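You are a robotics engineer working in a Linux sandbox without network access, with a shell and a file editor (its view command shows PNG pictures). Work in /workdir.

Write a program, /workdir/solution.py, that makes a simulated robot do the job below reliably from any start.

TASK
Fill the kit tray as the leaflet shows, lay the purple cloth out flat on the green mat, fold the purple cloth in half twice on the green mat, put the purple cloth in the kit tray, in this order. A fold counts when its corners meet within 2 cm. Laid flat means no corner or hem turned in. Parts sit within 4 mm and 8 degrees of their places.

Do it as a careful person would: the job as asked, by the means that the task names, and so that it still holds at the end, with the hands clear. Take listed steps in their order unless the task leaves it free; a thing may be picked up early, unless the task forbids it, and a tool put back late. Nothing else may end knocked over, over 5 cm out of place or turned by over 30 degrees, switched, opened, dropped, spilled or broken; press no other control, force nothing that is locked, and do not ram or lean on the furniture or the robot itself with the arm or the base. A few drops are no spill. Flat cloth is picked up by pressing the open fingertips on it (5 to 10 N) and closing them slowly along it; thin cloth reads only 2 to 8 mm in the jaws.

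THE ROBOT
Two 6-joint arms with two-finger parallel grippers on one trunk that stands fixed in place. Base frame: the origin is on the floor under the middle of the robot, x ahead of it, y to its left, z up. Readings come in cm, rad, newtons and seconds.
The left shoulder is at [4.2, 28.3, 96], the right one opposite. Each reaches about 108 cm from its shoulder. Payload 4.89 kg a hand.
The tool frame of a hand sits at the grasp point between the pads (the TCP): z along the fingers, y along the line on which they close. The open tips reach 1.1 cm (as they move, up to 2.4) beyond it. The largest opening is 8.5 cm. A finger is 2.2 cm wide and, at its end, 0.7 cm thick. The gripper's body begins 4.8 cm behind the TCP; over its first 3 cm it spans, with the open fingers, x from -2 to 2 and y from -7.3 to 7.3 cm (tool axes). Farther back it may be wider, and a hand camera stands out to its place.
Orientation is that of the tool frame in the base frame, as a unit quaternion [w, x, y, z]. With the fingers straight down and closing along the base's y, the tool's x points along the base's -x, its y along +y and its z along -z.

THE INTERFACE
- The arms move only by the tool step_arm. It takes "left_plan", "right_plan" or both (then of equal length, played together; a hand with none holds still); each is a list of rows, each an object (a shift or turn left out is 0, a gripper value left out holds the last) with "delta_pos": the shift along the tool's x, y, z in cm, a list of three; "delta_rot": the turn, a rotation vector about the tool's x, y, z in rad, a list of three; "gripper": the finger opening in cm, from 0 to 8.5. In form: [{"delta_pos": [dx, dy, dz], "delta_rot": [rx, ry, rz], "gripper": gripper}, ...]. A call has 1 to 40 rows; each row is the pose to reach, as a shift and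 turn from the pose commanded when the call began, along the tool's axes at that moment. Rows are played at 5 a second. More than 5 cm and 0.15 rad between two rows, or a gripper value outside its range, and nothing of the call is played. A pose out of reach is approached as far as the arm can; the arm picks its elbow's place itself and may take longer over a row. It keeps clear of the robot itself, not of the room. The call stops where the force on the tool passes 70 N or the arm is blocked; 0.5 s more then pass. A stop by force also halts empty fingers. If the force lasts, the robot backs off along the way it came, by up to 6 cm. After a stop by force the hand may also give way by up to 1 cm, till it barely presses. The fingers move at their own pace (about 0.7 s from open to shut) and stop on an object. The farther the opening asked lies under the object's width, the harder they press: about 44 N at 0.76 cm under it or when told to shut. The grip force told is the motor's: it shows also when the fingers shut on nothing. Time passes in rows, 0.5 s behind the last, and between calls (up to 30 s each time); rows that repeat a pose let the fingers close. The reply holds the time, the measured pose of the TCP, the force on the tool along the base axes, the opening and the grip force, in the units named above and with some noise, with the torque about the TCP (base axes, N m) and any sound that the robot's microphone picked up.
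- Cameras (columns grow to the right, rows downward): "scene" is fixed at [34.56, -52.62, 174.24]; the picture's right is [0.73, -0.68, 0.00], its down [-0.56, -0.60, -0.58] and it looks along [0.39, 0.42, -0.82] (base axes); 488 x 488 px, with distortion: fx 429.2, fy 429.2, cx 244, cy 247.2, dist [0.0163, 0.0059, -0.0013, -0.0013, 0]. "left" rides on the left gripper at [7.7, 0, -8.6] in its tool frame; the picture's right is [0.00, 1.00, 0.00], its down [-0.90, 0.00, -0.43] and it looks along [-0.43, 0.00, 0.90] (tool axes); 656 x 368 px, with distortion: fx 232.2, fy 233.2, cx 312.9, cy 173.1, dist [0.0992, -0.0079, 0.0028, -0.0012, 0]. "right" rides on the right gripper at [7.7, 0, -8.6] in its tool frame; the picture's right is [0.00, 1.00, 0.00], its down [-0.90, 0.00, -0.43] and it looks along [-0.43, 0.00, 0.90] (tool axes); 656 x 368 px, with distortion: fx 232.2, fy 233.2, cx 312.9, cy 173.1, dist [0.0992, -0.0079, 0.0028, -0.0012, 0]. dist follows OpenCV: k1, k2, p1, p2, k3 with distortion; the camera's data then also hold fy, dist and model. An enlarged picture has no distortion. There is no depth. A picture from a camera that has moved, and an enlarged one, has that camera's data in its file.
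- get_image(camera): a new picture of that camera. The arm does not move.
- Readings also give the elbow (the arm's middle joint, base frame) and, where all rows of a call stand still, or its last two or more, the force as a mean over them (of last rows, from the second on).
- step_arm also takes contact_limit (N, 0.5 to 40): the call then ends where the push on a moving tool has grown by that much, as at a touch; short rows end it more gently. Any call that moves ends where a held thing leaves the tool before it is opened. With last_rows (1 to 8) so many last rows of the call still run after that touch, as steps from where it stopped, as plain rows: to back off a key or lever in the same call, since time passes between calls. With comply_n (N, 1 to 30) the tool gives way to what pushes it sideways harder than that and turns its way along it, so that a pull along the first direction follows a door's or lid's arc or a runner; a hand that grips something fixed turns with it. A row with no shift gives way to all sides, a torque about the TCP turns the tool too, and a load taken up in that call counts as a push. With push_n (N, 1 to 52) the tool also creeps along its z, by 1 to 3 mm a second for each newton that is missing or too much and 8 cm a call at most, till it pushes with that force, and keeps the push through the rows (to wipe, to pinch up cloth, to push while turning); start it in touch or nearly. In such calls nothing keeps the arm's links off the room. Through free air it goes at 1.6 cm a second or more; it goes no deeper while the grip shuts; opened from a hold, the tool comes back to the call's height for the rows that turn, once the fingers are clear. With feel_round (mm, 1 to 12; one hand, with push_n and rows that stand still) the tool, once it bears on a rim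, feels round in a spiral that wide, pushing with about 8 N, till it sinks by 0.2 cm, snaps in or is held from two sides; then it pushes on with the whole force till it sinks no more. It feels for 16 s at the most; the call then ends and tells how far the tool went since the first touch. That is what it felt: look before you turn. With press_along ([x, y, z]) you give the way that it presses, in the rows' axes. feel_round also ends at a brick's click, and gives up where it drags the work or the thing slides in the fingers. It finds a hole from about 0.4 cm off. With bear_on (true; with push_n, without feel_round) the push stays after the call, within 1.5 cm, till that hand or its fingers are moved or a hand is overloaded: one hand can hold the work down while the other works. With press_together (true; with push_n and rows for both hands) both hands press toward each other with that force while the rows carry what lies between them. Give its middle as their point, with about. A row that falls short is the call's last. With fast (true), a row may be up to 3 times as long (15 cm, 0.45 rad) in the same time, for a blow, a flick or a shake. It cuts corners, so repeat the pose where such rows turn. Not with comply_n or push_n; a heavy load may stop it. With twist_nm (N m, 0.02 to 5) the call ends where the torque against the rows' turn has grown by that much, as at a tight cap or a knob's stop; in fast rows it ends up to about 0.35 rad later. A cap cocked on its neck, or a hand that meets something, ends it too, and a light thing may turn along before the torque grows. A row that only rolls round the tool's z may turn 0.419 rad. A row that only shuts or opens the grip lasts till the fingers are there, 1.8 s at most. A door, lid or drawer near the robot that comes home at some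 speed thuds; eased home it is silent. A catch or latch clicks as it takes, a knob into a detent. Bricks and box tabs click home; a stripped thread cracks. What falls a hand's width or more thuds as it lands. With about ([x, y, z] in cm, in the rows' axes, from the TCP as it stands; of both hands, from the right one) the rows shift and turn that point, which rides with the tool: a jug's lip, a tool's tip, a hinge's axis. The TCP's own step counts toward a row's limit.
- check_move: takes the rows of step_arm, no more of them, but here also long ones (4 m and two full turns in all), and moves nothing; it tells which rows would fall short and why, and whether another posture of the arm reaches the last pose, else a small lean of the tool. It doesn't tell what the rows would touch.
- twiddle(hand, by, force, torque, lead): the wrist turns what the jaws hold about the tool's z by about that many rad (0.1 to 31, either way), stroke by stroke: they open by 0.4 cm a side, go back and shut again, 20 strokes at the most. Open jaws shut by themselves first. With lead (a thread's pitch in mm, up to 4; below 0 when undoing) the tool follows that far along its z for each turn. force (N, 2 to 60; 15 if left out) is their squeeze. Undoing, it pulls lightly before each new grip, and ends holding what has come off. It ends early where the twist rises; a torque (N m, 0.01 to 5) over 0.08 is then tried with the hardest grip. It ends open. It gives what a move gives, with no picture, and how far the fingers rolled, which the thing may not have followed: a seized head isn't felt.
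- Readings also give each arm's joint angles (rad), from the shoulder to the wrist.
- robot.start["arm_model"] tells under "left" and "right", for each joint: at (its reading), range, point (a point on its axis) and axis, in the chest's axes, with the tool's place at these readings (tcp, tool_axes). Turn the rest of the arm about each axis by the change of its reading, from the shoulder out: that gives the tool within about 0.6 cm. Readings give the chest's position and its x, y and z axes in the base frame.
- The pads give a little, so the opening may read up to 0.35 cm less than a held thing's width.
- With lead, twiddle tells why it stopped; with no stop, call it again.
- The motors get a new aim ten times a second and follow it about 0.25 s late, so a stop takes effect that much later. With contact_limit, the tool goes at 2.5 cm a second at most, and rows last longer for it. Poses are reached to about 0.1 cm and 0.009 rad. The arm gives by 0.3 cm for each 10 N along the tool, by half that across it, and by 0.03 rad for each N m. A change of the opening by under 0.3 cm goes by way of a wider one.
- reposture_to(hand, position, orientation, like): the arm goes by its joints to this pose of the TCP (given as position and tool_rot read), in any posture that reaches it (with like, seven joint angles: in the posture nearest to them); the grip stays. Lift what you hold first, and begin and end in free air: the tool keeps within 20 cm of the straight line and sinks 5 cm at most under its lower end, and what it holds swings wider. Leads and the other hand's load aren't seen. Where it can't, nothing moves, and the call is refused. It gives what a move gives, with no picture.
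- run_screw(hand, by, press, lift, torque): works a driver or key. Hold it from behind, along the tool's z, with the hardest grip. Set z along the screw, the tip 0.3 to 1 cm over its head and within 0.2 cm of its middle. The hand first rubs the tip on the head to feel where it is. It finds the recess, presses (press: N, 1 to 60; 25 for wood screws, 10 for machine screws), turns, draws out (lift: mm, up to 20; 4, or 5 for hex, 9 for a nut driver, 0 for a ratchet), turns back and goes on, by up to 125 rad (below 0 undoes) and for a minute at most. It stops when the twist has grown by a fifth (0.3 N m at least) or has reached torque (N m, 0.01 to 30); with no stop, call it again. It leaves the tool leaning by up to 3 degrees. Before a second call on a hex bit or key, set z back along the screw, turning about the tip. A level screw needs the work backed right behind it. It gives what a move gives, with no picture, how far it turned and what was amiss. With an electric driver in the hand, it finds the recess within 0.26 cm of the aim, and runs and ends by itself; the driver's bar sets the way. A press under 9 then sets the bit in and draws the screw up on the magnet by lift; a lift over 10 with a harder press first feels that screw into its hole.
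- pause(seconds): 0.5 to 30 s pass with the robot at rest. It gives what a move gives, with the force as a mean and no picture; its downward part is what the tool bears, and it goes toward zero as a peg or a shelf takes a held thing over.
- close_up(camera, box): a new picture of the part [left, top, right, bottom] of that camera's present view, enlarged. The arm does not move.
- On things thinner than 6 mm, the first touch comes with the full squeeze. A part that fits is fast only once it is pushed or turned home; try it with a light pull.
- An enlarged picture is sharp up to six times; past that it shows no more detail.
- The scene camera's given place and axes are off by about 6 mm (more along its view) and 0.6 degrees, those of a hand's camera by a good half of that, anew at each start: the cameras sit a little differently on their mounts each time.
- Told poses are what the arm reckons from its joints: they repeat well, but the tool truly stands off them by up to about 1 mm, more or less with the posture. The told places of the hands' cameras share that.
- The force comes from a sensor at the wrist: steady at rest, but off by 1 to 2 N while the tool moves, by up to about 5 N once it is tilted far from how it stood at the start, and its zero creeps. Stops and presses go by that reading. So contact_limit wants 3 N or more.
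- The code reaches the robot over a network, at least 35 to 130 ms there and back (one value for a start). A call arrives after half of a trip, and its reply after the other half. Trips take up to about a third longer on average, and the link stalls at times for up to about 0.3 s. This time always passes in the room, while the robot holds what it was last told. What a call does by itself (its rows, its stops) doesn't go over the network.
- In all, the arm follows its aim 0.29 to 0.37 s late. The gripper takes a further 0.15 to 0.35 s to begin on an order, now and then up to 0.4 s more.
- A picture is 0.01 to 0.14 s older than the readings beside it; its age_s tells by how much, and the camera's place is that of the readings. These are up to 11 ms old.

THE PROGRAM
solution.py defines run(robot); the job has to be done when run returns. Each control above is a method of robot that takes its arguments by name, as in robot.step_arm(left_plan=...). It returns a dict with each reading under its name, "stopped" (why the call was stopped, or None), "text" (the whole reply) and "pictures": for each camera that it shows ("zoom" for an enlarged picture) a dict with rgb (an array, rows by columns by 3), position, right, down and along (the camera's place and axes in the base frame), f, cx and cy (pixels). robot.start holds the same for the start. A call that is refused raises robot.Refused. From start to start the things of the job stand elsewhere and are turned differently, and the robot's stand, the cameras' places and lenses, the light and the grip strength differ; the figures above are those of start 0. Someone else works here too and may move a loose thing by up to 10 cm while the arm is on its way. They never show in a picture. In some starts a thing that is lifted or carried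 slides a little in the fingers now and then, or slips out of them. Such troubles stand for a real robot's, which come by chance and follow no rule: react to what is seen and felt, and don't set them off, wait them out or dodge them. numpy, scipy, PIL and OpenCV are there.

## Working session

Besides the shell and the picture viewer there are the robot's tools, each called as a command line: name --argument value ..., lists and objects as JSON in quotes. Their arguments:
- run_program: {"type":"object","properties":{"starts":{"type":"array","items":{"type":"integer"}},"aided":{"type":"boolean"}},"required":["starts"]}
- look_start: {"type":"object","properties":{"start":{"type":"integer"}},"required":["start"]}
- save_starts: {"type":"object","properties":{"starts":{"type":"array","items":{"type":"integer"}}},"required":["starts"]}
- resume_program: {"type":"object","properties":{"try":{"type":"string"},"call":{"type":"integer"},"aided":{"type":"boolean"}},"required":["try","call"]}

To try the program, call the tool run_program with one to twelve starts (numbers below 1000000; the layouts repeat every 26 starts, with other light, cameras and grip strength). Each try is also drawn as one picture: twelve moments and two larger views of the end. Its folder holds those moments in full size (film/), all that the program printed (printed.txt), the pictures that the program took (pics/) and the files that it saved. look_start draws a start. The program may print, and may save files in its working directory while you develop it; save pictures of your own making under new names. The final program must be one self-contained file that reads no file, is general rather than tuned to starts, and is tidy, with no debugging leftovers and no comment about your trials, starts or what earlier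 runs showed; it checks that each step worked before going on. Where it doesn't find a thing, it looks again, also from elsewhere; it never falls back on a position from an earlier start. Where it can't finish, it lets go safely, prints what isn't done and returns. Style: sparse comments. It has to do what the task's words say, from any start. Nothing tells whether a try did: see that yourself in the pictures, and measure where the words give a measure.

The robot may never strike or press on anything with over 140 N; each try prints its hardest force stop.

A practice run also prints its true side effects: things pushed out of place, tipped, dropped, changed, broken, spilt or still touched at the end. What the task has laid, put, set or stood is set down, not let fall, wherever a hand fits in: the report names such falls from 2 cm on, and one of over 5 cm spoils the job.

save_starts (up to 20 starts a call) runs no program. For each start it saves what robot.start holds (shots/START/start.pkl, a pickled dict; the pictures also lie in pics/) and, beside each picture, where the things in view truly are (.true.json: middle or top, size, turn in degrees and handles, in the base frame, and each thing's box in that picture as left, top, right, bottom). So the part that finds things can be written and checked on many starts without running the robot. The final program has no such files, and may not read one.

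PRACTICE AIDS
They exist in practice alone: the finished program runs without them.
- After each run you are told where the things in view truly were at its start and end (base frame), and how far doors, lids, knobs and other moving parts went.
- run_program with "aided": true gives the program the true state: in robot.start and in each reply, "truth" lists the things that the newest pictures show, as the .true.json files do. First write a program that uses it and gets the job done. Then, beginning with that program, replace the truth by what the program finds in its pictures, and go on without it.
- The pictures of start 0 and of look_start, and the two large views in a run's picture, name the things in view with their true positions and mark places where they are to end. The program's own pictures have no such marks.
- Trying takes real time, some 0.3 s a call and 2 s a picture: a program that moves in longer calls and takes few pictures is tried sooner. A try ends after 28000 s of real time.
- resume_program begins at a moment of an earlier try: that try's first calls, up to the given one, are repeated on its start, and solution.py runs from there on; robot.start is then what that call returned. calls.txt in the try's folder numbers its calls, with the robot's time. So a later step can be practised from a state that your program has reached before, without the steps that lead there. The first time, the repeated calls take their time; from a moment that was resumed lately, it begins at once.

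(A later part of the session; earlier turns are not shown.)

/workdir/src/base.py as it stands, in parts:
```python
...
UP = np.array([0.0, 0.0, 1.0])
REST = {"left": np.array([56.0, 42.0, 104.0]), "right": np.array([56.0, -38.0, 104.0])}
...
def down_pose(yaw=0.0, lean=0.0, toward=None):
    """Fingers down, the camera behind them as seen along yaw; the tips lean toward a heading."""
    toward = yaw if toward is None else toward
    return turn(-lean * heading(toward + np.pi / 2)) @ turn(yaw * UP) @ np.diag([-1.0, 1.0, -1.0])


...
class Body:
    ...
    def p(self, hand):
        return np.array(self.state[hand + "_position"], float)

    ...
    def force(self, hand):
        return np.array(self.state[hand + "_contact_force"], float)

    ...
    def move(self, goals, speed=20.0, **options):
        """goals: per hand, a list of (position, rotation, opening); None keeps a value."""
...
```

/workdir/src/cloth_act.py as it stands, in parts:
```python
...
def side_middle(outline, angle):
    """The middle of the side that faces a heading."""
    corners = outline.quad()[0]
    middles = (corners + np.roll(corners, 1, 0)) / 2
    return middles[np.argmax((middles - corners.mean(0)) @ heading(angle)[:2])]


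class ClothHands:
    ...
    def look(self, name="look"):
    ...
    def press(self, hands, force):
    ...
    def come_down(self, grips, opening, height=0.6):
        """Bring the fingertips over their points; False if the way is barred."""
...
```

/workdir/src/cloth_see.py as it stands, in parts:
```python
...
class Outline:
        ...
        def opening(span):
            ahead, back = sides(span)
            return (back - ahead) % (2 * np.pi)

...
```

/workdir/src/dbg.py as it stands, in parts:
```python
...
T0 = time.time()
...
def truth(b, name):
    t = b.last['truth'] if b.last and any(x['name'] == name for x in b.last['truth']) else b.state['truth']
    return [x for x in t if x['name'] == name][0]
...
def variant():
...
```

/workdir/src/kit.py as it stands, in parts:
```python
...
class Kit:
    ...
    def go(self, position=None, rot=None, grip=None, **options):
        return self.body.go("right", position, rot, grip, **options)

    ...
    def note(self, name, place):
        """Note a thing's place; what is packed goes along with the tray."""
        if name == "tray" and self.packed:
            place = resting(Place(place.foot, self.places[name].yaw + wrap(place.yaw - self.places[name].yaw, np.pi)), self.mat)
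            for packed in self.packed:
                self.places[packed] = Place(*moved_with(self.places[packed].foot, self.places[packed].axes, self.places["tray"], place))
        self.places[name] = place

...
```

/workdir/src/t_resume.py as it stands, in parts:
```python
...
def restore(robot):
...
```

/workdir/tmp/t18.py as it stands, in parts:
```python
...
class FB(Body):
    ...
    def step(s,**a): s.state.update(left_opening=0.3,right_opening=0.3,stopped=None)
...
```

```bash
cd /workdir && for s in 5 7 8 10 12 14 17 20 23 24 25; do echo "== $s"; grep -n -A1 -E "hanging|laid double|stowed" runs/042_start$s/log.txt | grep -E "look|in tray|hanging" | sed -E 's/\| [lr] p.*//' | cut -c1-260; done
```

```text
== 5
185:[ 2297|  849] hanging 0.93 [[81.9, 25.7, 79.0], [80.8, -3.3, 78.9], [79.0, -3.4, 79.1], [80.8, 24.4, 79.7]] | STOP row 4 (right hand): touch 
187-[ 2340|  867] look [[66.1, 26.4, 74.3], [66.0, -3.3, 74.6], [66.2, -3.1, 76.0], [66.0, 24.7, 74.5]] 0.49 76.0 area 442 off 0.7 sides [15.03, 29.59, 14.73, 29.94] flaws [0.7, 0.25, 0.17, 0.33] 
190:[ 2440|  896] hanging 0.12 [[65.8, 11.3, 78.5], [65.9, 11.1, 78.6], [65.8, 8.9, 79.5], [65.5, 11.8, 81.2]] | STOP row 3 (right hand): touch 
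192-[ 2516|  916] look [[65.6, -3.8, 74.5], [65.9, -3.8, 74.4], [66.3, -4.6, 74.3], [67.2, -4.2, 74.8]] 0.26 76.4 area 227 off 0.51 sides [15.14, 14.97, 15.44, 14.73] flaws [0.24, 0.51, 0.24, 0.12] 
196:[ 2574|  940] hanging [[79.8, -2.6, 88.4], [80.2, -2.5, 88.3], [81.7, -3.7, 89.0], [79.9, -2.6, 92.2]]  
== 7
187:[ 2108|  816] hanging 1.06 [[82.4, 25.9, 77.8], [80.2, 27.5, 80.8], [80.8, -1.2, 79.5], [82.4, -2.1, 80.1]] | STOP row 4 (left hand): touch 
189-[ 2146|  833] look [[64.2, 25.3, 74.3], [67.2, 26.6, 75.3], [65.4, -2.4, 74.4], [65.9, -4.1, 74.3]] 0.52 75.6 area 456 off 1.16 sides [15.46, 30.97, 14.72, 29.9] flaws [1.16, 0.35, 0.36, 0.64] 
251:[ 3149| 1175] hanging 0.46 [[81.6, 25.2, 79.0], [81.3, 24.6, 79.5], [82.7, -2.6, 80.4], [80.8, -3.1, 81.8]] | STOP row 3 (left hand): touch 
253-[ 3191| 1192] look [[65.6, 25.3, 76.0], [66.2, 24.5, 75.4], [66.2, -4.0, 74.3], [67.2, -3.9, 74.5]] 0.49 76.0 area 429 off 0.52 sides [14.95, 29.77, 14.22, 29.39] flaws [0.33, 0.27, 0.53, 0.2] 
256:[ 3258| 1213] hanging 0.11 [[63.6, 12.0, 81.0], [66.0, 12.3, 79.8], [66.1, 12.1, 78.7], [66.5, 10.4, 80.4]] | STOP row 3 (right hand): touch 
258-[ 3325| 1233] look [[66.6, -5.0, 74.6], [66.0, -2.5, 75.8], [65.1, -3.1, 74.8], [67.1, -3.5, 74.3]] 0.27 76.3 area 233 off 1.25 sides [15.22, 16.45, 15.53, 14.55] flaws [1.26, 1.26, 0.56, 0.14] 
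== 8
139:[ 1641|  600] hanging 1.01 [[85.5, 10.9, 78.7], [84.4, -18.4, 78.8], [85.1, -18.4, 79.0], [85.8, 11.2, 78.8]] | STOP row 4 (left hand): touch 
141-[ 1677|  617] look [[70.2, 11.2, 74.5], [70.1, -18.2, 75.2], [70.5, -18.3, 74.5], [70.8, 11.6, 74.3]] 0.52 75.6 area 450 off 0.35 sides [29.85, 15.19, 29.92, 14.96] flaws [0.33, 0.23, 0.23, 0.17] 
145:[ 1905|  678] hanging -0.11 [[68.3, -3.5, 81.7], [69.2, -4.8, 81.1], [70.3, -4.2, 79.1], [70.4, -3.4, 78.8]] | STOP row 3 (right hand): touch 
147-[ 1986|  699] look [[73.3, -10.3, 74.4], [73.4, -8.9, 74.3], [71.5, -8.2, 74.3], [71.0, -8.2, 74.6]] 0.28 76.6 area 243 off 1.97 sides [14.83, 16.17, 17.22, 14.96] flaws [0.54, 1.97, 0.18, 0.15] 
== 10
189:[ 2024|  755] hanging 1.07 [[80.8, 25.9, 79.3], [78.3, -3.1, 79.5], [81.0, -3.5, 79.0], [81.6, 25.5, 79.2]] | STOP row 4 (left hand): touch 
191-[ 2079|  772] look [[65.7, 26.1, 74.4], [66.2, -3.1, 75.9], [66.2, -3.8, 74.3], [65.6, 25.9, 74.3]] 0.5 75.9 area 442 off 0.44 sides [14.7, 29.63, 14.92, 29.92] flaws [0.13, 0.44, 0.23, 0.21] 
195:[ 2204|  804] hanging -0.03 [[63.4, 10.6, 84.0], [65.6, 8.9, 81.5], [66.1, 11.2, 78.7], [66.0, 11.4, 79.1]] | STOP row 4 (left hand): touch 
197-[ 2279|  823] look [[69.1, -6.6, 74.3], [68.8, -5.1, 74.3], [65.9, -3.4, 74.3], [66.0, -3.8, 74.4]] 0.29 76.3 area 248 off 2.64 sides [14.7, 17.16, 17.82, 14.75] flaws [0.72, 2.64, 0.29, 0.21] 
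== 12
225:[ 2557|  909] hanging 1.03 [[85.3, -3.2, 79.1], [88.7, 23.8, 80.6], [88.0, 26.1, 79.1], [85.2, -3.0, 78.8]] | STOP row 4 (left hand): touch 
227-[ 2605|  928] look [[70.9, -3.4, 74.4], [70.7, 26.1, 74.3], [70.5, 26.3, 74.3], [70.2, -3.0, 74.3]] 0.52 75.5 area 443 off 0.33 sides [14.89, 29.68, 14.87, 30.1] flaws [0.36, 0.35, 0.21, 0.23] 
230:[ 2661|  948] hanging -0.26 [[70.6, 10.2, 79.0], [71.7, 11.2, 79.9], [69.7, 12.4, 79.7], [70.0, 10.0, 79.5]] | STOP row 3 (left hand): touch 
232-[ 2736|  968] look [[71.1, -3.5, 74.4], [71.7, -2.1, 74.6], [70.2, -3.9, 74.4], [71.6, -4.1, 74.4]] 0.26 76.4 area 223 off 0.34 sides [15.26, 15.28, 14.83, 14.53] flaws [0.25, 0.38, 0.24, 0.17] 
236:[ 2823|  992] hanging [[85.2, -1.0, 88.5], [83.9, 0.1, 90.1], [83.6, -2.7, 89.3], [85.8, -1.7, 88.9]]  
== 14
181:[ 1895|  774] hanging 0.55 [[82.2, 12.6, 78.8], [79.8, -15.6, 79.6], [81.5, -17.0, 78.8], [82.5, 12.1, 79.6]] | STOP row 4 (left hand): touch 
183-[ 1955|  792] look [[65.5, 11.1, 75.3], [66.4, -17.1, 75.9], [65.8, -18.6, 74.3], [65.9, 11.1, 74.8]] 0.49 75.9 area 447 off 0.45 sides [14.86, 29.94, 15.04, 29.81] flaws [0.2, 0.45, 0.26, 0.27] 
186:[ 2052|  815] hanging 0.13 [[63.1, -2.1, 82.0], [65.8, -4.4, 80.9], [66.6, -2.7, 77.7], [67.9, -0.9, 78.4]] | STOP row 3 (left hand): touch 
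188-[ 2127|  835] look [[67.1, -8.7, 74.7], [67.5, -8.1, 74.3], [61.6, -0.3, 74.5], [62.5, -0.2, 76.4]] 0.3 76.9 area 257 off 2.55 sides [19.93, 12.62, 14.56, 19.28] flaws [2.96, 0.44, 0.29, 3.15] 
== 17
134:[ 1307|  524] hanging 1.22 [[78.7, -8.4, 79.2], [79.6, -7.8, 78.7], [80.4, 20.7, 79.0], [80.2, 20.9, 78.8]] | STOP row 5 (right hand): touch 
136-[ 1366|  542] look [[66.0, -8.0, 75.9], [65.7, -8.2, 74.4], [65.8, 21.1, 74.5], [65.6, 21.2, 74.7]] 0.49 75.9 area 441 off 0.26 sides [29.53, 14.82, 29.93, 14.88] flaws [0.19, 0.17, 0.24, 0.19] 
139:[ 1462|  568] hanging 0.24 [[65.5, 4.9, 79.5], [65.3, 6.4, 78.8], [65.7, 7.3, 78.7], [65.1, 7.4, 79.3]] | STOP row 4 (right hand): touch 
141-[ 1530|  588] look [[66.7, -7.9, 74.3], [65.9, -7.3, 74.5], [65.8, -7.2, 74.8], [65.6, -7.2, 74.9]] 0.25 75.8 area 226 off 0.43 sides [15.35, 15.11, 14.56, 15.12] flaws [0.43, 0.11, 0.1, 0.17] 
145:[ 1588|  610] hanging [[81.3, -8.3, 89.5], [80.3, -8.0, 89.0], [79.3, -7.8, 89.1], [78.9, -7.5, 89.2]]  
198:[ 2345|  918] hanging 1.17 [[80.3, 21.6, 79.2], [82.4, 21.1, 79.5], [80.5, -8.0, 78.9], [80.4, -7.8, 78.9]] | STOP row 4 (left hand): touch 
200-[ 2388|  936] look [[65.8, 21.4, 74.4], [65.6, 21.2, 74.3], [66.0, -8.5, 74.3], [65.7, -8.1, 74.6]] 0.49 75.4 area 443 off 0.34 sides [14.9, 29.68, 14.81, 29.77] flaws [0.33, 0.2, 0.34, 0.11] 
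204:[ 2503|  968] hanging -0.95 [[63.8, 8.0, 81.9], [66.1, 6.9, 79.2], [65.9, 5.9, 79.4], [66.0, 4.8, 82.0]] | STOP row 3 (right hand): touch 
206-[ 2582|  988] look [[67.7, -8.8, 74.5], [65.7, -7.6, 74.7], [65.9, -7.3, 74.3], [69.0, -7.6, 74.3]] 0.27 76.7 area 238 off 1.66 sides [14.85, 16.4, 17.1, 14.22] flaws [1.16, 1.71, 0.29, 0.26] 
== 20
129:[ 1351|  554] hanging 0.74 [[78.7, -13.7, 79.6], [80.3, -12.8, 79.8], [80.5, 15.7, 79.0], [80.6, 15.5, 78.8]] | STOP row 4 (right hand): touch 
131-[ 1416|  572] look [[65.2, -13.4, 75.4], [66.0, -13.3, 74.3], [66.1, 16.1, 74.3], [65.2, 16.0, 74.3]] 0.5 77.2 area 430 off 0.78 sides [15.33, 29.72, 13.75, 29.75] flaws [0.12, 0.12, 0.78, 0.23] 
164:[ 1847|  748] hanging 1.18 [[82.3, 17.2, 79.4], [80.4, 16.9, 79.8], [78.5, -11.9, 78.7], [78.8, -11.3, 78.9]] | STOP row 5 (right hand): touch 
166-[ 1892|  766] look [[66.2, 16.3, 74.3], [66.5, 15.5, 75.8], [65.1, -13.1, 74.9], [65.3, -13.1, 74.7]] 0.5 75.8 area 443 off 0.66 sides [29.67, 14.82, 29.97, 14.9] flaws [0.14, 0.11, 0.2, 0.65] 
169:[ 1979|  793] hanging -0.26 [[66.5, 1.8, 78.4], [66.4, 3.4, 80.2], [66.2, 0.6, 78.9], [66.8, 0.5, 78.6]] | STOP row 3 (left hand): touch 
171-[ 2057|  814] look [[65.9, -6.8, 74.6], [67.2, -6.3, 76.1], [66.5, -6.6, 74.3], [65.9, -6.3, 74.3]] 0.26 76.5 area 226 off 0.8 sides [15.26, 15.51, 15.25, 14.39] flaws [0.8, 0.28, 0.09, 0.31] 
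211:[ 2634|  999] hanging 1.36 [[80.7, 16.9, 78.9], [81.3, 16.5, 79.6], [79.2, -12.5, 78.7], [77.9, -12.0, 78.8]] | STOP row 5 (right hand): touch 
213-[ 2673| 1016] look [[65.2, 16.2, 74.9], [65.9, 16.3, 75.0], [65.5, -13.3, 74.8], [65.4, -12.7, 75.3]] 0.51 75.4 area 438 off 0.31 sides [29.5, 14.89, 29.72, 14.66] flaws [0.31, 0.2, 0.2, 0.09] 
217:[ 2827| 1054] hanging -1.0 [[62.9, 1.4, 84.5], [66.0, 2.5, 79.4], [64.1, 1.5, 80.3], [63.4, 1.0, 82.7]] | STOP row 1 (left hand): touch (hand on the other arm) 
219-[ 2924| 1075] look [[68.9, -10.2, 74.3], [65.9, -6.4, 75.4], [67.0, -8.2, 74.3], [69.5, -9.1, 74.3]] 0.27 77.2 area 233 off 2.05 sides [14.46, 16.12, 17.1, 14.46] flaws [0.4, 2.05, 0.53, 0.3] 
== 23
121:[ 1094|  461] hanging 1.12 [[79.8, 1.4, 78.9], [79.3, 30.6, 78.7], [80.9, 31.0, 78.8], [79.9, 1.6, 79.2]] | STOP row 5 (right hand): touch 
123-[ 1156|  478] look [[65.3, 1.9, 74.5], [65.7, 31.2, 74.3], [66.3, 31.8, 74.3], [65.4, 2.0, 74.4]] 0.5 75.5 area 448 off 0.31 sides [29.88, 14.97, 29.79, 14.97] flaws [0.2, 0.23, 0.31, 0.31] 
128:[ 1405|  524] hanging -2.18 [[63.3, 16.8, 84.2], [64.6, 19.0, 84.3], [63.9, 18.2, 82.6], [65.2, 15.8, 80.6]] | STOP row 2 (right hand): touch (hand on the other arm) 
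130-[ 1487|  544] look [[72.5, -2.4, 75.0], [71.0, -1.1, 74.9], [69.3, -1.3, 74.3], [67.1, 0.2, 74.3]] 0.28 77.7 area 245 off 2.1 sides [14.65, 16.71, 19.17, 14.52] flaws [0.35, 2.47, 0.64, 0.15] 
195:[ 2414|  866] hanging 1.29 [[80.1, 31.4, 78.7], [80.3, 30.8, 78.8], [82.3, 2.0, 79.5], [81.8, 3.3, 79.5]] | STOP row 5 (right hand): touch 
197-[ 2458|  883] look [[65.7, 31.7, 74.6], [66.1, 31.5, 74.3], [66.1, 1.8, 74.3], [65.7, 3.0, 74.3]] 0.49 76.0 area 442 off 0.37 sides [29.61, 14.67, 29.97, 15.02] flaws [0.35, 0.26, 0.26, 0.27] 
201:[ 2574|  913] hanging -0.71 [[63.6, 17.3, 82.3], [64.9, 17.6, 80.5], [65.6, 17.4, 79.1], [65.2, 16.6, 83.0]] | STOP row 3 (left hand): touch 
203-[ 2642|  933] look [[68.7, -0.9, 74.5], [66.8, 0.4, 74.7], [66.2, 1.0, 74.5], [69.6, 0.4, 74.3]] 0.27 76.7 area 235 off 1.37 sides [14.67, 16.21, 16.9, 14.25] flaws [1.01, 1.35, 0.28, 0.15] 
== 24
220:[ 2776|  995] hanging 0.61 [[86.9, 1.6, 81.6], [88.6, 30.0, 79.4], [86.2, 31.5, 78.8], [86.4, 2.6, 79.5]] | STOP row 4 (left hand): touch 
222-[ 2826| 1013] look [[72.7, 0.5, 74.3], [70.5, 29.7, 74.3], [70.4, 30.5, 75.7], [70.5, 1.5, 74.3]] 0.5 76.2 area 444 off 0.93 sides [14.45, 30.18, 15.24, 29.86] flaws [0.68, 0.92, 0.37, 0.19] 
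== 25
127:[ 1262|  485] hanging 1.35 [[85.0, -4.1, 79.4], [87.0, -3.2, 79.1], [84.9, 25.8, 79.0], [85.1, 25.1, 78.8]] | STOP row 5 (left hand): touch 
129-[ 1320|  502] look [[70.8, -3.3, 75.8], [70.8, -3.1, 74.3], [71.0, 26.7, 74.4], [70.3, 25.8, 74.4]] 0.49 75.8 area 443 off 0.39 sides [29.96, 14.75, 29.85, 14.85] flaws [0.25, 0.16, 0.26, 0.41] 
132:[ 1444|  530] hanging -0.27 [[71.3, 10.1, 79.2], [73.7, 11.8, 77.6], [73.8, 13.0, 77.5], [70.9, 12.1, 80.2]] | STOP row 3 (right hand): touch 
134-[ 1531|  550] look [[71.3, -3.7, 74.3], [68.0, 1.1, 74.8], [67.9, 0.8, 75.0], [72.3, -4.4, 74.3]] 0.28 77.4 area 243 off 3.37 sides [18.01, 19.44, 13.52, 14.43] flaws [3.4, 0.33, 0.32, 0.44] 
```

```bash
cd /workdir && for s in 5 7 8 10 12 14 17 20 23 25; do echo "== $s"; awk '/ look /{buf=""; } /pinched|barred|carry/{buf=buf"\n"$0} / hanging /{ if (buf ~ /\[\[-?[0-9]\.0, /) print buf"\n"$0 }' runs/042_start$s/log.txt | sed -E 's/F\[[^]]*\] //g' | cut -c1-200; done; ls runs/042_start10
```

```text
== 5

[ 2424|  893] pinched [[-1.0, 17.0], [-1.0, 14.0]]  | l p[77.6, 11.5, 78.8] o0.56 g6.7 | r p[68.0, 11.6, 78.6] o0.4 g41.1
[ 2440|  896] carry | STOP row 3 (right hand): touch | l p[77.9, 11.6, 94.6] o0.56 g6.4 | r p[67.8, 11.6, 94.6] o0.4 g41.2
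[ 2440|  896] hanging 0.12 [[65.8, 11.3, 78.5], [65.9, 11.1, 78.6], [65.8, 8.9, 79.5], [65.5, 11.8, 81.2]] | STOP row 3 (right hand): touch | l p[77.9, 11.6, 94.6] o0.56 g6.4 | r p[67.8, 11.6, 94.6] o
== 7

[ 3241| 1210] pinched [[3.0, 17.0], [3.0, 14.0]]  | l p[77.4, 11.5, 78.5] o0.48 g13.1 | r p[68.1, 11.1, 78.7] o0.36 g15.2
[ 3258| 1213] carry | STOP row 3 (right hand): touch | l p[77.6, 11.5, 94.6] o0.4 g22.5 | r p[67.8, 11.1, 94.7] o0.36 g14.9
[ 3258| 1213] hanging 0.11 [[63.6, 12.0, 81.0], [66.0, 12.3, 79.8], [66.1, 12.1, 78.7], [66.5, 10.4, 80.4]] | STOP row 3 (right hand): touch | l p[77.6, 11.5, 94.6] o0.4 g22.5 | r p[67.8, 11.1, 94.7] 
== 8

[ 1718|  632] pinched [[0.0, 6.0], [0.0, 32.0]]  | l p[83.2, -3.2, 78.5] o0.36 g29.3 | r p[72.3, -3.2, 78.5] o0.23 g30.1
[ 1889|  674] pinched [[0.0, 32.0]]  | r p[72.5, -3.2, 79.2] o0.36 g18.2
[ 1905|  678] carry | STOP row 3 (right hand): touch | l p[83.6, -3.2, 94.6] o0.36 g29.8 | r p[72.3, -3.2, 94.8] o0.36 g19.1
[ 1905|  678] hanging -0.11 [[68.3, -3.5, 81.7], [69.2, -4.8, 81.1], [70.3, -4.2, 79.1], [70.4, -3.4, 78.8]] | STOP row 3 (right hand): touch | l p[83.6, -3.2, 94.6] o0.36 g29.8 | r p[72.3, -3.2, 94.8
== 10

[ 2130|  789] pinched [[1.0, 17.0], [1.0, 14.0]]  | l p[77.7, 11.8, 78.8] o0.36 g34.0 | r p[68.3, 11.5, 78.7] o0.2 g33.9
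[ 2186|  800] pinched [[1.0, 14.0]]  | r p[68.9, 11.6, 78.8] o0.36 g26.8
[ 2204|  804] carry | STOP row 4 (left hand): touch | l p[78.2, 11.8, 94.8] o0.36 g33.6 | r p[68.4, 11.7, 94.8] o0.36 g26.6
[ 2204|  804] hanging -0.03 [[63.4, 10.6, 84.0], [65.6, 8.9, 81.5], [66.1, 11.2, 78.7], [66.0, 11.4, 79.1]] | STOP row 4 (left hand): touch | l p[78.2, 11.8, 94.8] o0.36 g33.6 | r p[68.4, 11.7, 94.8] 
== 12

[ 2645|  944] pinched [[1.0, 11.0], [1.0, 20.0]]  | l p[82.3, 11.8, 78.6] o0.4 g25.6 | r p[72.7, 11.6, 78.4] o0.28 g30.6
[ 2661|  948] carry | STOP row 3 (left hand): touch | l p[82.4, 11.8, 94.5] o0.4 g26.3 | r p[72.6, 11.8, 94.6] o0.28 g30.8
[ 2661|  948] hanging -0.26 [[70.6, 10.2, 79.0], [71.7, 11.2, 79.9], [69.7, 12.4, 79.7], [70.0, 10.0, 79.5]] | STOP row 3 (left hand): touch | l p[82.4, 11.8, 94.5] o0.4 g26.3 | r p[72.6, 11.8, 94.6] 
== 14

[ 2033|  811] pinched [[-0.0, 6.0], [-0.0, 23.0]]  | l p[77.6, -3.4, 78.5] o0.52 g5.0 | r p[67.8, -3.4, 78.8] o0.29 g23.2
[ 2052|  815] carry | STOP row 3 (left hand): touch | l p[77.8, -3.5, 94.6] o0.52 g4.5 | r p[67.5, -3.4, 94.9] o0.29 g23.3
[ 2052|  815] hanging 0.13 [[63.1, -2.1, 82.0], [65.8, -4.4, 80.9], [66.6, -2.7, 77.7], [67.9, -0.9, 78.4]] | STOP row 3 (left hand): touch | l p[77.8, -3.5, 94.6] o0.52 g4.5 | r p[67.5, -3.4, 94.9] o
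== 17

[ 1445|  564] pinched [[0.0, 17.0], [0.0, 14.0]]  | l p[77.5, 6.6, 79.0] o0.4 g5.0 | r p[68.1, 6.7, 79.0] o0.4 g35.1
[ 1462|  568] carry | STOP row 4 (right hand): touch | l p[77.9, 6.6, 94.8] o0.4 g5.1 | r p[67.8, 6.8, 94.8] o0.4 g34.6
[ 1462|  568] hanging 0.24 [[65.5, 4.9, 79.5], [65.3, 6.4, 78.8], [65.7, 7.3, 78.7], [65.1, 7.4, 79.3]] | STOP row 4 (right hand): touch | l p[77.9, 6.6, 94.8] o0.4 g5.1 | r p[67.8, 6.8, 94.8] o0.4 g3

[ 2440|  955] pinched [[1.0, 17.0], [1.0, 14.0]]  | l p[77.6, 6.8, 78.7] o0.36 g34.6 | r p[68.1, 6.6, 78.7] o0.2 g33.6
[ 2487|  964] pinched [[1.0, 14.0]]  | r p[68.8, 6.5, 78.7] o0.32 g34.8
[ 2503|  968] carry | STOP row 3 (right hand): touch | l p[77.7, 6.8, 94.8] o0.36 g34.4 | r p[68.7, 6.5, 94.8] o0.32 g35.3
[ 2503|  968] hanging -0.95 [[63.8, 8.0, 81.9], [66.1, 6.9, 79.2], [65.9, 5.9, 79.4], [66.0, 4.8, 82.0]] | STOP row 3 (right hand): touch | l p[77.7, 6.8, 94.8] o0.36 g34.4 | r p[68.7, 6.5, 94.8] o0.3
== 20

[ 1963|  789] pinched [[-2.0, 11.0], [-2.0, 20.0]]  | l p[77.1, 1.6, 78.5] o0.26 g24.5 | r p[67.6, 2.0, 78.8] o0.4 g24.6
[ 1979|  793] carry | STOP row 3 (left hand): touch | l p[77.2, 1.6, 94.6] o0.26 g25.2 | r p[67.5, 1.9, 94.7] o0.4 g25.0
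[ 1979|  793] hanging -0.26 [[66.5, 1.8, 78.4], [66.4, 3.4, 80.2], [66.2, 0.6, 78.9], [66.8, 0.5, 78.6]] | STOP row 3 (left hand): touch | l p[77.2, 1.6, 94.6] o0.26 g25.2 | r p[67.5, 1.9, 94.7] o0.4 

[ 2747| 1038] pinched [[0.0, 11.0], [0.0, 20.0]]  | l p[77.0, 2.0, 78.5] o0.26 g25.0 | r p[67.5, 2.0, 78.8] o0.2 g25.0
[ 2804| 1051] pinched [[0.0, 20.0]]  | r p[68.2, 2.1, 78.8] o0.4 g20.2
[ 2827| 1054] carry | STOP row 1 (left hand): touch (hand on the other arm) | l p[77.1, 2.1, 94.5] o0.26 g24.9 | r p[68.2, 2.1, 94.7] o0.4 g20.5
[ 2827| 1054] hanging -1.0 [[62.9, 1.4, 84.5], [66.0, 2.5, 79.4], [64.1, 1.5, 80.3], [63.4, 1.0, 82.7]] | STOP row 1 (left hand): touch (hand on the other arm) | l p[77.1, 2.1, 94.5] o0.26 g24.9 | r p
== 23

[ 1221|  496] pinched [[-1.0, 17.0], [-1.0, 14.0]]  | l p[77.7, 16.8, 79.0] o0.23 g39.4 | r p[68.0, 17.1, 78.9] o0.23 g35.0
[ 1271|  504] pinched [[-1.0, 14.0]]  | r p[68.6, 17.1, 78.6] o0.27 g33.2
[ 1386|  521] pinched [[-1.0, 14.0]]  | r p[69.6, 17.0, 78.4] o0.43 g8.5
[ 1405|  524] carry | STOP row 2 (right hand): touch (hand on the other arm) | l p[77.6, 16.9, 94.8] o0.23 g39.2 | r p[69.7, 17.0, 94.5] o0.43 g7.9
[ 1405|  524] hanging -2.18 [[63.3, 16.8, 84.2], [64.6, 19.0, 84.3], [63.9, 18.2, 82.6], [65.2, 15.8, 80.6]] | STOP row 2 (right hand): touch (hand on the other arm) | l p[77.6, 16.9, 94.8] o0.23 g39.

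[ 2507|  901] pinched [[-1.0, 17.0], [-1.0, 14.0]]  | l p[77.8, 16.9, 78.9] o0.27 g43.8 | r p[68.1, 17.1, 78.9] o0.2 g44.0
[ 2555|  910] pinched [[-1.0, 14.0]]  | r p[68.8, 17.1, 78.7] o0.35 g31.9
[ 2574|  913] carry | STOP row 3 (left hand): touch | l p[77.9, 16.9, 94.7] o0.27 g43.2 | r p[68.7, 17.1, 94.7] o0.35 g32.0
[ 2574|  913] hanging -0.71 [[63.6, 17.3, 82.3], [64.9, 17.6, 80.5], [65.6, 17.4, 79.1], [65.2, 16.6, 83.0]] | STOP row 3 (left hand): touch | l p[77.9, 16.9, 94.7] o0.27 g43.2 | r p[68.7, 17.1, 94.7]
== 25

[ 1428|  526] pinched [[-0.0, 11.0], [-0.0, 20.0]]  | l p[82.5, 11.8, 78.6] o0.31 g24.0 | r p[73.1, 11.8, 78.8] o0.88 g24.6
[ 1444|  530] carry | STOP row 3 (right hand): touch | l p[82.6, 11.8, 94.9] o0.31 g24.0 | r p[73.0, 11.7, 94.9] o0.88 g24.5
[ 1444|  530] hanging -0.27 [[71.3, 10.1, 79.2], [73.7, 11.8, 77.6], [73.8, 13.0, 77.5], [70.9, 12.1, 80.2]] | STOP row 3 (right hand): touch | l p[82.6, 11.8, 94.9] o0.31 g24.0 | r p[73.0, 11.7, 94.9
calls.txt
film
film.png
log.txt
pics
printed.txt
solution.py
state.pkl
v01_one.png
v02_two+.png
v03_slide.png
v04_two+.png
v05_two-.png
v06_two+.png
v07_two-.png
v08_two+.png
v09_two-.png
v10_two+.png
v11_slide.png
v12_slide.png
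v13_fold.png
v14_fold.png
v15_one.png
v16_two+.png
v17_slide.png
v18_two-.png
v19_two+.png
v20_two-.png
v21_two+.png
v22_slide.png
v23_slide.png
v24_slide.png
```

```bash
cd /workdir && ls -la src/old; for f in src/old/fold*.py; do echo "=== $f"; grep -E '^\s*def |"""' $f | cut -c1-200; done
```

```text
total 192
drwxr-xr-x 2 agent agent  4096 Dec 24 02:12 .
drwxr-xr-x 3 agent agent  4096 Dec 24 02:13 ..
-rw-r--r-- 1 agent agent 25778 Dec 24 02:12 cloth_act_041.py
-rw-r--r-- 1 agent agent 11359 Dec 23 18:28 cloth_act_v1.py
-rw-r--r-- 1 agent agent 22491 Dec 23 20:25 cloth_act_v2.py
-rw-r--r-- 1 agent agent 22003 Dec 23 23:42 cloth_act_v3.py
-rw-r--r-- 1 agent agent 24856 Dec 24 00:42 cloth_act_v4.py
-rw-r--r-- 1 agent agent  1546 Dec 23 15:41 exp1.py
-rw-r--r-- 1 agent agent  2118 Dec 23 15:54 exp2.py
-rw-r--r-- 1 agent agent   566 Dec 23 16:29 exp3.py
-rw-r--r-- 1 agent agent   937 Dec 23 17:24 exp4.py
-rw-r--r-- 1 agent agent  3177 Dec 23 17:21 exp4b.py
-rw-r--r-- 1 agent agent  2988 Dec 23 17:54 exp4lib.py
-rw-r--r-- 1 agent agent  2238 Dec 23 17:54 exp5.py
-rw-r--r-- 1 agent agent  1730 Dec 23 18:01 exp6.py
-rw-r--r-- 1 agent agent  1155 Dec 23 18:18 exp7.py
-rw-r--r-- 1 agent agent  3665 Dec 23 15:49 expc.py
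-rw-r--r-- 1 agent agent  2731 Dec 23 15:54 expc_lib.py
-rw-r--r-- 1 agent agent  7364 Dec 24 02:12 fold_041.py
-rw-r--r-- 1 agent agent  7259 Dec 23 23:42 fold_v1.py
-rw-r--r-- 1 agent agent  8104 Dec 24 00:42 fold_v2.py
=== src/old/fold_041.py
def is_folded(outline, times):
    """Whether the outline is that of the whole cloth after so many folds with its corners together."""
    """Folds the cloth by lifting it along its middle line and drawing it, hanging double, on to the mat."""
    def ridge_pose(self, hand, point, yaw):
    def middle_line(self, outline, angle, insets):
        """The heading of the middle line that runs about along angle, and a point on it for each hand."""
    def fold(self, line, grips, lane, least=None):
        """Lift the cloth by a line and lay it down double; the table's edge sweeps its hems back, so that none rolls under."""
    def fold_once(self, outline):
    def fold_again(self, outline):
        """The hands stand one behind the other here, and lean apart as little as they can."""
    def stow(self, outline):
        """Take the folded cloth by its fold and draw it over the rim into the tray; False if it was not pinched up."""
    def in_tray(self):
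    def advance(self, outline, folds):
        """Take the next step with the cloth, which has had so many folds; gives their new number, 3 once it is in the tray."""
    def finish(self, folds=0):
=== src/old/fold_v1.py
def side_middle(outline, angle):
    """The middle of the side that faces a heading."""
def is_folded(outline, times):
    """Whether the outline is that of the whole cloth after so many folds with its corners together."""
    """Folds the cloth by lifting it along its middle line and laying it down double."""
    def held_at(self, hand, tip, yaw, lean):
    def ridge_pose(self, hand, point, yaw, lean=0.0):
    def fold(self, outline, fold, spine):
        """Fold along a line and lay the fold's middle at spine; False if the cloth was not pinched up."""
    def part_hands(self):
    def stow(self, outline):
        """Take the folded cloth by its fold and lay it in the tray's large compartment; False if it was not pinched up."""
    def in_tray(self):
    def on_mat(self, outline):
    def advance(self, outline, folds):
        """Take the next step with the cloth, which has had so many folds (None: not yet flat); gives their new number, 3 once it is in the tray."""
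    def finish(self):
=== src/old/fold_v2.py
def is_folded(outline, times):
    """Whether the outline is that of the whole cloth after so many folds with its corners together."""
    """Folds the cloth by lifting it along its middle line and laying it down double."""
    def held_at(self, hand, tip, yaw, lean):
    def ridge_pose(self, hand, point, yaw, lean=0.0):
    def hang_double(self, outline, fold):
        """Lift the cloth by the middles of its left and right sides; gives half the hands' span, or None if it was not pinched up."""
    def fold_once(self, outline):
        """Fold the cloth and lay it lengthwise away from the robot, so that both hands reach its middle."""
    def fold_again(self, outline):
        """Fold the cloth again; drawing it up over the table's edge keeps its hems from rolling under."""
    def stow(self, outline):
        """Take the folded cloth by its fold and lay it in the tray's large compartment; False if it was not pinched up."""
    def in_tray(self):
    def advance(self, outline, folds):
        """Take the next step with the cloth, which has had so many folds; gives their new number, 3 once it is in the tray."""
    def finish(self):
```

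```bash
cd /workdir && for s in 5 12 17; do echo "== $s"; grep -B3 -A4 -E "stowed" runs/042_start$s/log.txt | sed -E 's/F\[[^]]*\] //g' | cut -c1-250; done; cat tmp/looks.py; cat tmp/mm.py
```

```text
== 5
[ 2524|  922] locate tray at [80.87, -36.96, 73.92] yaw 109.7 tilt 0.0 support 0.96 | err [-0.03, 0.04, -0.08] true tilt 0 yaw err -0.3 
[ 2556|  936] pinched [[91.0, 0.0]]  | r p[77.8, 1.7, 78.6] o0.36 g40.7
[ 2574|  940] hanging [[79.8, -2.6, 88.4], [80.2, -2.5, 88.3], [81.7, -3.7, 89.0], [79.9, -2.6, 92.2]]  | r p[79.8, 1.9, 104.5] o0.36 g40.6
[ 2624|  948] stowed 20  | r p[84.1, -41.7, 77.8] o0.33 g41.0
   scan tray at [81.51, -37.1, 73.92] yaw 110.0 tilt 0.0 score 0.82 | err [0.61, -0.1, -0.08] true tilt 0 yaw err 0.0
[ 2641|  954] locate tray at [80.89, -36.97, 73.92] yaw 109.7 tilt 0.0 support 0.96 | err [-0.01, 0.03, -0.08] true tilt 0 yaw err -0.3 
[ 2643|  954] in tray [[74.4, -31.0, 74.7], [74.5, -31.1, 74.5], [73.6, -32.2, 74.5], [74.8, -34.3, 74.8]] 0.26 78.0 area 236 off 0.89 sides [15.47, 15.74, 15.52, 15.06] flaws [0.87, 0.37, 0.89, 0.24] 
[ 2649|  960] look [[74.4, -31.0, 74.7], [74.5, -31.1, 74.5], [73.6, -32.2, 74.5], [74.8, -34.3, 74.8]] 0.26 78.0 area 229 off 0.9 sides [14.46, 16.32, 15.15, 15.27] flaws [0.73, 0.4, 0.94, 0.62] 
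== 12
[ 2745|  974] locate tray at [85.09, -35.77, 73.82] yaw 75.9 tilt 0.0 support 0.91 | err [0.09, 0.13, -0.18] true tilt 0 yaw err -0.1 
[ 2798|  988] pinched [[91.0, 0.0]]  | r p[82.0, 2.0, 78.4] o0.48 g23.8
[ 2823|  992] hanging [[85.2, -1.0, 88.5], [83.9, 0.1, 90.1], [83.6, -2.7, 89.3], [85.8, -1.7, 88.9]]  | r p[84.2, 2.5, 104.4] o0.48 g24.0
[ 2896| 1000] stowed -14  | r p[85.2, -41.5, 77.7] o0.48 g23.9
   scan tray at [85.83, -35.93, 73.82] yaw 75.6 tilt 0.0 score 0.79 | err [0.83, -0.03, -0.18] true tilt 0 yaw err -0.4
[ 2910| 1006] locate tray at [85.13, -35.77, 73.82] yaw 76.0 tilt 0.0 support 0.91 | err [0.13, 0.13, -0.18] true tilt 0 yaw err -0.0 
[ 2912| 1006] in tray [[82.8, -27.3, 74.7], [84.1, -28.8, 74.9], [82.7, -27.3, 75.0], [82.2, -27.8, 74.5]] 0.26 76.4 area 230 off 0.38 sides [15.11, 14.88, 15.36, 15.23] flaws [0.36, 0.34, 0.24, 0.37] 
   scan tray at [85.83, -35.93, 73.82] yaw 75.6 tilt 0.0 score 0.79 | err [0.83, -0.03, -0.18] true tilt 0 yaw err -0.4
== 17
[ 1534|  593] locate tray at [80.5, -39.67, 74.06] yaw 74.7 tilt 0.0 support 0.95 | err [0.1, 0.03, 0.06] true tilt 0 yaw err -0.3 
[ 1568|  607] pinched [[90.0, 0.0]]  | r p[77.7, -1.7, 78.6] o0.4 g34.8
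[ 1588|  610] hanging [[81.3, -8.3, 89.5], [80.3, -8.0, 89.0], [79.3, -7.8, 89.1], [78.9, -7.5, 89.2]]  | r p[79.7, -1.7, 104.6] o0.4 g34.9
[ 1642|  618] stowed -15  | r p[80.3, -45.4, 77.9] o0.36 g34.5
   scan tray at [81.1, -39.55, 74.06] yaw 75.6 tilt 0.0 score 0.80 | err [0.7, 0.15, 0.06] true tilt 0 yaw err 0.6
[ 1657|  624] locate tray at [80.51, -39.65, 74.06] yaw 74.6 tilt 0.0 support 0.95 | err [0.11, 0.05, 0.06] true tilt 0 yaw err -0.4 
[ 1659|  624] in tray [[76.5, -32.0, 74.5], [77.4, -31.3, 74.8], [77.5, -31.4, 75.1], [77.9, -31.1, 75.0]] 0.27 76.1 area 235 off 0.78 sides [14.96, 15.14, 15.3, 16.04] flaws [0.16, 0.12, 0.34, 0.78] 
[ 1665|  630] look [[76.5, -32.0, 74.5], [77.4, -31.3, 74.8], [77.5, -31.4, 75.1], [77.9, -31.1, 75.0]] 0.27 76.1 area 241 off 0.82 sides [15.67, 15.22, 15.39, 15.95] flaws [0.43, 0.24, 0.56, 0.82] 
import sys,re,ast; sys.path.insert(0,'/workdir/tmp')
from replay import *
def looks(d):
    calls=[l.split() for l in open(d+'/calls.txt') if l[0].isdigit()]
    pc=[(int(c[0]),float(c[1]),c[3]) for c in calls if c[3] in('get_image','close_up')]
    fs=sorted([f for f in glob.glob(d+'/pics/*.png') if '/000_' not in f],key=lambda f:int(os.path.basename(f).split('_')[0]))
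    pc=pc[len(pc)-len(fs):]
    out=[];prev=''
    for l in open(d+'/log.txt'):
        m=re.match(r'\[ *\d+\| *(\d+)\] (look|in tray) (\[\[.*?\]\]) (\S+) (\S+) area (\d+)',l)
        if m:
            t=float(m[1]); k=min((i for i in range(len(pc)) if pc[i][2]=='close_up'),key=lambda i:abs(pc[i][1]-t-0.3))
            hand=fs[k-1][:-4].split('_')[-1]
            out.append(SimpleNamespace(call=pc[k][0],t=t,f=fs[k],hand=hand if hand in HANDS else 'left',own=np.array(ast.literal_eval(m[3])),open=float(m[4]),top=float(m[5]),area=int(m[6]),prev=prev,d=d,line=l))
        elif l[0]=='[' and ('laid' in l or 'slid' in l or 'swept' in l): prev=l.split('] ',1)[1].split('|')[0].strip()
    return out
def camera(k):
    gains,fixes,mat=surveyed(k.d)
    return Camera(pic(k.f),gains[k.hand]).fixed(fixes[k.hand]),mat
def show(k,half=19,step=0.06,centre=None):
    c,mat=camera(k); centre=mat.foot[:2] if centre is None else centre
    im=ortho(c,centre,half,step).astype(np.float32)
    m=purple_mask(im)>0; mean=np.median(im[m],0) if m.any() else 128
    g=cv2.GaussianBlur(im,(0,0),1.2)
    im=np.where(m[...,None],np.clip(mean*0.9+ (g-mean)*3.0,0,255),im).astype(np.uint8).copy()
    for p in k.own:
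        q=(int((centre[1]+half-p[1])/step),int((centre[0]+half-p[0])/step))
        cv2.circle(im,q,6,(255,255,0),2); cv2.putText(im,'%.1f'%(p[2]-74.2),(q[0]-15,q[1]+25),0,0.6,(255,255,255),2)
    cv2.putText(im,f"{k.d.split('/')[-1]}@{k.call} {k.open} top{k.top-74.2:.1f} a{k.area} {k.prev}",(5,im.shape[0]-10),0,0.65,(255,255,255),2)
    return im[:,:,::-1]
def grid(ims,cols,w,out='/workdir/tmp/m.png'):
    ims=[cv2.resize(i,(w,w*i.shape[0]//i.shape[1]),interpolation=cv2.INTER_AREA) for i in ims]
    while len(ims)%cols: ims.append(np.zeros_like(ims[0]))
    cv2.imwrite(out,np.vstack([np.hstack(ims[i:i+cols]) for i in range(0,len(ims),cols)]))
import sys,cv2,numpy as np,glob,os
# usage: mm.py out cols cellw file...
out,cols,w=sys.argv[1],int(sys.argv[2]),int(sys.argv[3])
ims=[]
for f in sys.argv[4:]:
    im=cv2.imread(f)
    if im is None: continue
    g=float(os.environ.get('G',0.75))
    im=(255*(im/255.)**g).astype(np.uint8)
    im=cv2.resize(im,(w,int(im.shape[0]*w/im.shape[1])),interpolation=cv2.INTER_AREA)
    cv2.putText(im,os.path.basename(f)[:-4],(3,14),0,0.5,(0,255,255),1)
    ims.append(im)
rows=[]
for i in range(0,len(ims),cols):
    r=ims[i:i+cols]; h=max(x.shape[0] for x in r)
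    r=[np.pad(x,((0,h-x.shape[0]),(0,0),(0,0))) for x in r]
    while len(r)<cols: r.append(np.zeros((h,w,3),np.uint8))
    rows.append(np.hstack(r))
cv2.imwrite(out,np.vstack(rows))
```

```bash
cd /workdir && cat tmp/build2.sh tmp/points.txt; awk '$2>470 && $2<483' runs/042_start23/calls.txt; cat > src/t_ply.py <<'E'

def corners(b):
    return np.array(truth(b, 'purple cloth')['own_corners'])

def trial(w, point, force=6, opening=4.0, rows=12, lean=0.25, wiggle=0.03):
    body = w.body
    rot = down_pose(0, lean)
    w.come_down({'right': (point, rot)}, opening)
    c0 = corners(body)
    w.press(['right'], force)
    f0 = body.force('right')
    body.step(right_plan=[{"gripper": opening * max(1 - i / rows, 0), "delta_pos": [wiggle * (i % 2) * (i < rows), 0, 0]} for i in range(1, rows + 4)], push_n=force)
    c1, o, f1 = corners(body), body.opening('right'), body.force('right')
    body.step(right_plan=[{"gripper": opening * min(i / 10, 1), "delta_pos": [0.03 * (i % 2) * (i < 10), 0, 0]} for i in range(1, 13)], push_n=force)
    body.go('right', body.p('right') + 3 * UP, speed=10)
    c2 = corners(body)
    print(force, opening, rows, lean, 'o', o, 'F', f0[2], f1[2], 'dy', np.round(c1 - c0, 1)[:, 1], 'back', np.round(c2 - c0, 1)[:, 1], 'dx', np.round(c2 - c0, 1)[:, 0], round(time.time() - T0))

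def run(robot):
    w, folds = restore(robot)
    outline = w.look()
    print(np.round(corners(w.body), 1).tolist())
    point = side_middle(outline, np.pi) + [2.0, 0]
    w.body.go("left", REST["left"], down_pose(), speed=24)
    for v in VARIANTS:
        trial(w, point, **v)
    w.look(); w.note('end')
VARIANTS = [dict(force=12), dict(force=3), dict(force=20), dict(force=6, lean=0.0), dict(force=12, lean=0.0), dict(force=6, rows=3), dict(force=6), dict(force=6, rows=30)]
E
```

```text
#!/bin/bash
cd /workdir/src; cat base.py dbg.py see.py find.py kit.py cloth_see.py cloth_act.py fold.py t_resume.py $1 > ../solution.py; python3 -m py_compile ../solution.py
[('038_start21', 238, 0), ('038_start15', 265, 0), ('038_start18', 280, 0), ('038_start1', 260, 0), ('038_start12', 281, 0), ('038_start4', 292, 0), ('038_start9', 332, 0), ('038_start24', 355, 0), ('038_start25', 391, 0), ('039_start21', 279, 2), ('040_start15', 304, 2)]272 471.0 s step_arm
273 474.5 s step_arm
274 478.0 s step_arm
275 478.0 s get_image
276 478.1 s close_up
277 480.2 s step_arm
```

```bash
cd /workdir && echo "[('042_start23', 274, 1)]" > tmp/points.txt && tmp/build2.sh t_ply.py
```

```text
(no output)
```

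resume_program --try "042_start23" --call 274 --aided true

```text
start 23: the program ran to its end; ended at 627 s after 60 calls; force stops 0; side effects: none; picture: runs/043_start23/film.png
truly, at the start (base frame, cm): kit tray middle [86.1, -3.1, 75.9], turned 150.0 degrees; foam block middle [78.4, -29.2, 76.1], turned -171.0 degrees; blue spray bottle middle [69.4, -47.8, 78.8], turned 34.0 degrees; green refill bottle middle [83.3, -53.3, 78.1], turned 23.0 degrees; yellow swab tube middle [101.0, -41.7, 77.6], turned 137.0 degrees; red lens brush middle [95.4, -33.9, 77.9], turned -68.0 degrees; purple cloth middle [80.2, 43.7, 76.1], its own corners [[70.9, 47.3, 74.1], [78.3, 43.6, 74.1], [77.0, 39.4, 77.4], [87.1, 55.4, 74.1]], 27% lying open; green mat top [81.5, 16.5, 74.2], turned -90.0 degrees; kit tray top [87.6, -0.5, 74.5], turned 150.0 degrees
truly, at the end (base frame, cm): kit tray middle [80.5, -39.6, 75.7], turned 150.0 degrees; foam block middle [75.0, -49.0, 76.5], turned 149.0 degrees; blue spray bottle middle [81.4, -52.9, 80.8], turned 8.0 degrees; green refill bottle middle [76.8, -50.1, 80.1], turned 1.0 degrees; yellow swab tube middle [72.3, -47.4, 79.6], turned 108.0 degrees; red lens brush middle [68.2, -45.0, 79.9], turned -105.0 degrees; purple cloth middle [72.2, 16.9, 74.6], its own corners [[62.4, 5.9, 74.1], [65.3, 29.4, 74.9], [65.2, 30.0, 74.3], [65.0, 3.2, 75.1]], 49% lying open; green mat top [81.5, 16.5, 74.2], turned -90.0 degrees; kit tray top [82.0, -37.0, 74.3], turned 150.0 degrees
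[[65.3, 1.9, 74.5], [65.7, 31.2, 74.3], [66.3, 31.8, 74.3], [65.4, 2.0, 74.4]]
12 4.0 12 0.25 o 0.47 F 15.0 12.4 dy [ 2.3 -1.9 -1.8  2.4] back [ 0.8 -0.8 -1.3  1. ] dx [-0.8 -0.4 -1.  -0.8] 690
3 4.0 12 0.25 o 0.39 F 3.4 4.2 dy [ 1.5 -0.7 -0.2  1.4] back [0.1 0.1 0.2 0. ] dx [-0.1  0.2  0.2 -0.2] 727
20 4.0 12 0.25 o 0.43 F 19.3 21.8 dy [ 1.7 -1.  -0.7  1.7] back [ 1.6 -0.7 -0.5  1.6] dx [-0.7 -0.4 -0.2 -0.6] 776
6 4.0 12 0.0 o 0.43 F 6.5 6.6 dy [ 1.7 -1.6 -0.4  0.6] back [-0.4 -0.1 -0.2 -1.4] dx [ 0.1  0.2 -0.1  0.7] 817
12 4.0 12 0.0 o 0.35 F 14.4 10.7 dy [ 2.2 -1.5  0.   1.6] back [ 0.5 -0.3  0.   0. ] dx [-0.2 -0.1  0.   0.2] 851
6 4.0 3 0.25 o 0.43 F 5.7 5.4 dy [ 2.  -1.4 -0.1  1.3] back [ 0.4  0.   0.  -0.1] dx [-0.4  0.1 -0.1  0.1] 883
6 4.0 12 0.25 o 0.43 F 5.6 5.4 dy [ 3.  -1.4  0.   1.5] back [ 0.7  0.1  0.  -0.1] dx [-0.8  0.   0.1  0.2] 915
6 4.0 30 0.25 o 0.43 F 5.1 1.4 dy [ 1.9 -1.6 -0.1  1.5] back [ 0.3 -0.1  0.   0.2] dx [0. 0. 0. 0.] 950
```

```bash
cd /workdir && rm -rf tmp/var/* && cat > src/t_ply.py <<'E'

def corners(b):
    return np.array(truth(b, 'purple cloth')['own_corners'])

def trial(w, point, force=6, opening=4.0, rows=12, lean=0.25, wiggle=0.03):
    body = w.body
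    rot = down_pose(0, lean)
    w.come_down({'right': (point, rot)}, opening)
    c0 = corners(body)
    w.press(['right'], force)
    f0 = body.force('right')
    body.step(right_plan=[{"gripper": opening * max(1 - i / rows, 0), "delta_pos": [wiggle * (i % 2) * (i < rows), 0, 0]} for i in range(1, rows + 4)], push_n=force)
    c1, o, f1 = corners(body), body.opening('right'), body.force('right')
    body.step(right_plan=[{"gripper": 2.0}])
    body.go('right', body.p('right') + 4 * UP, speed=20)
    d = (c1 - c0)[:, 1]
    print(force, opening, rows, lean, 'o', o, 'F', f0[2], f1[2], 'gathered', np.round([d[0] - d[1], d[3] - d[2]], 1), round(time.time() - T0))

def run(robot):
    w, folds = restore(robot)
    v = VARIANTS[variant()]
    w.body.move({"left": [(REST["left"], down_pose(), None)], "right": [([62, -5, 95], down_pose(), 4)]}, speed=24)
    for dy in (0, 9, -9):
        trial(w, np.array([67.7, 16.7 + dy]), **v)
VARIANTS = [dict(force=6), dict(force=12), dict(force=20), dict(force=10, lean=0.0), dict(force=9, rows=24)]
E
tmp/build2.sh t_ply.py
```

```text
(no output)
```

resume_program --try "042_start23" --call 274 --aided true

```text
start 23: the program ran to its end; ended at 531 s after 20 calls; force stops 0; side effects: none; picture: runs/044_start23/film.png
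truly, at the start (base frame, cm): kit tray middle [86.1, -3.1, 75.9], turned 150.0 degrees; foam block middle [78.4, -29.2, 76.1], turned -171.0 degrees; blue spray bottle middle [69.4, -47.8, 78.8], turned 34.0 degrees; green refill bottle middle [83.3, -53.3, 78.1], turned 23.0 degrees; yellow swab tube middle [101.0, -41.7, 77.6], turned 137.0 degrees; red lens brush middle [95.4, -33.9, 77.9], turned -68.0 degrees; purple cloth middle [80.2, 43.7, 76.1], its own corners [[70.9, 47.3, 74.1], [78.3, 43.6, 74.1], [77.0, 39.4, 77.4], [87.1, 55.4, 74.1]], 27% lying open; green mat top [81.5, 16.5, 74.2], turned -90.0 degrees; kit tray top [87.6, -0.5, 74.5], turned 150.0 degrees
truly, at the end (base frame, cm): kit tray middle [80.5, -39.6, 75.7], turned 150.0 degrees; foam block middle [75.0, -49.0, 76.5], turned 149.0 degrees; blue spray bottle middle [81.4, -52.9, 80.8], turned 8.0 degrees; green refill bottle middle [76.8, -50.1, 80.1], turned 1.0 degrees; yellow swab tube middle [72.3, -47.4, 79.6], turned 108.0 degrees; red lens brush middle [68.2, -45.0, 79.9], turned -105.0 degrees; purple cloth middle [71.7, 16.6, 74.5], its own corners [[64.1, 4.1, 74.7], [64.5, 29.8, 74.5], [64.7, 30.1, 74.3], [64.7, 2.9, 74.9]], 48% lying open; green mat top [81.5, 16.5, 74.2], turned -90.0 degrees; kit tray top [82.0, -37.0, 74.3], turned 150.0 degrees
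6 4.0 12 0.25 o 0.35 F 6.0 6.9 gathered [4.1 4. ] 40
6 4.0 12 0.25 o 0.43 F 4.2 6.7 gathered [1.  1.3] 82
6 4.0 12 0.25 o 0.2 F 4.3 5.4 gathered [ 1.5 -0.1] 134
```

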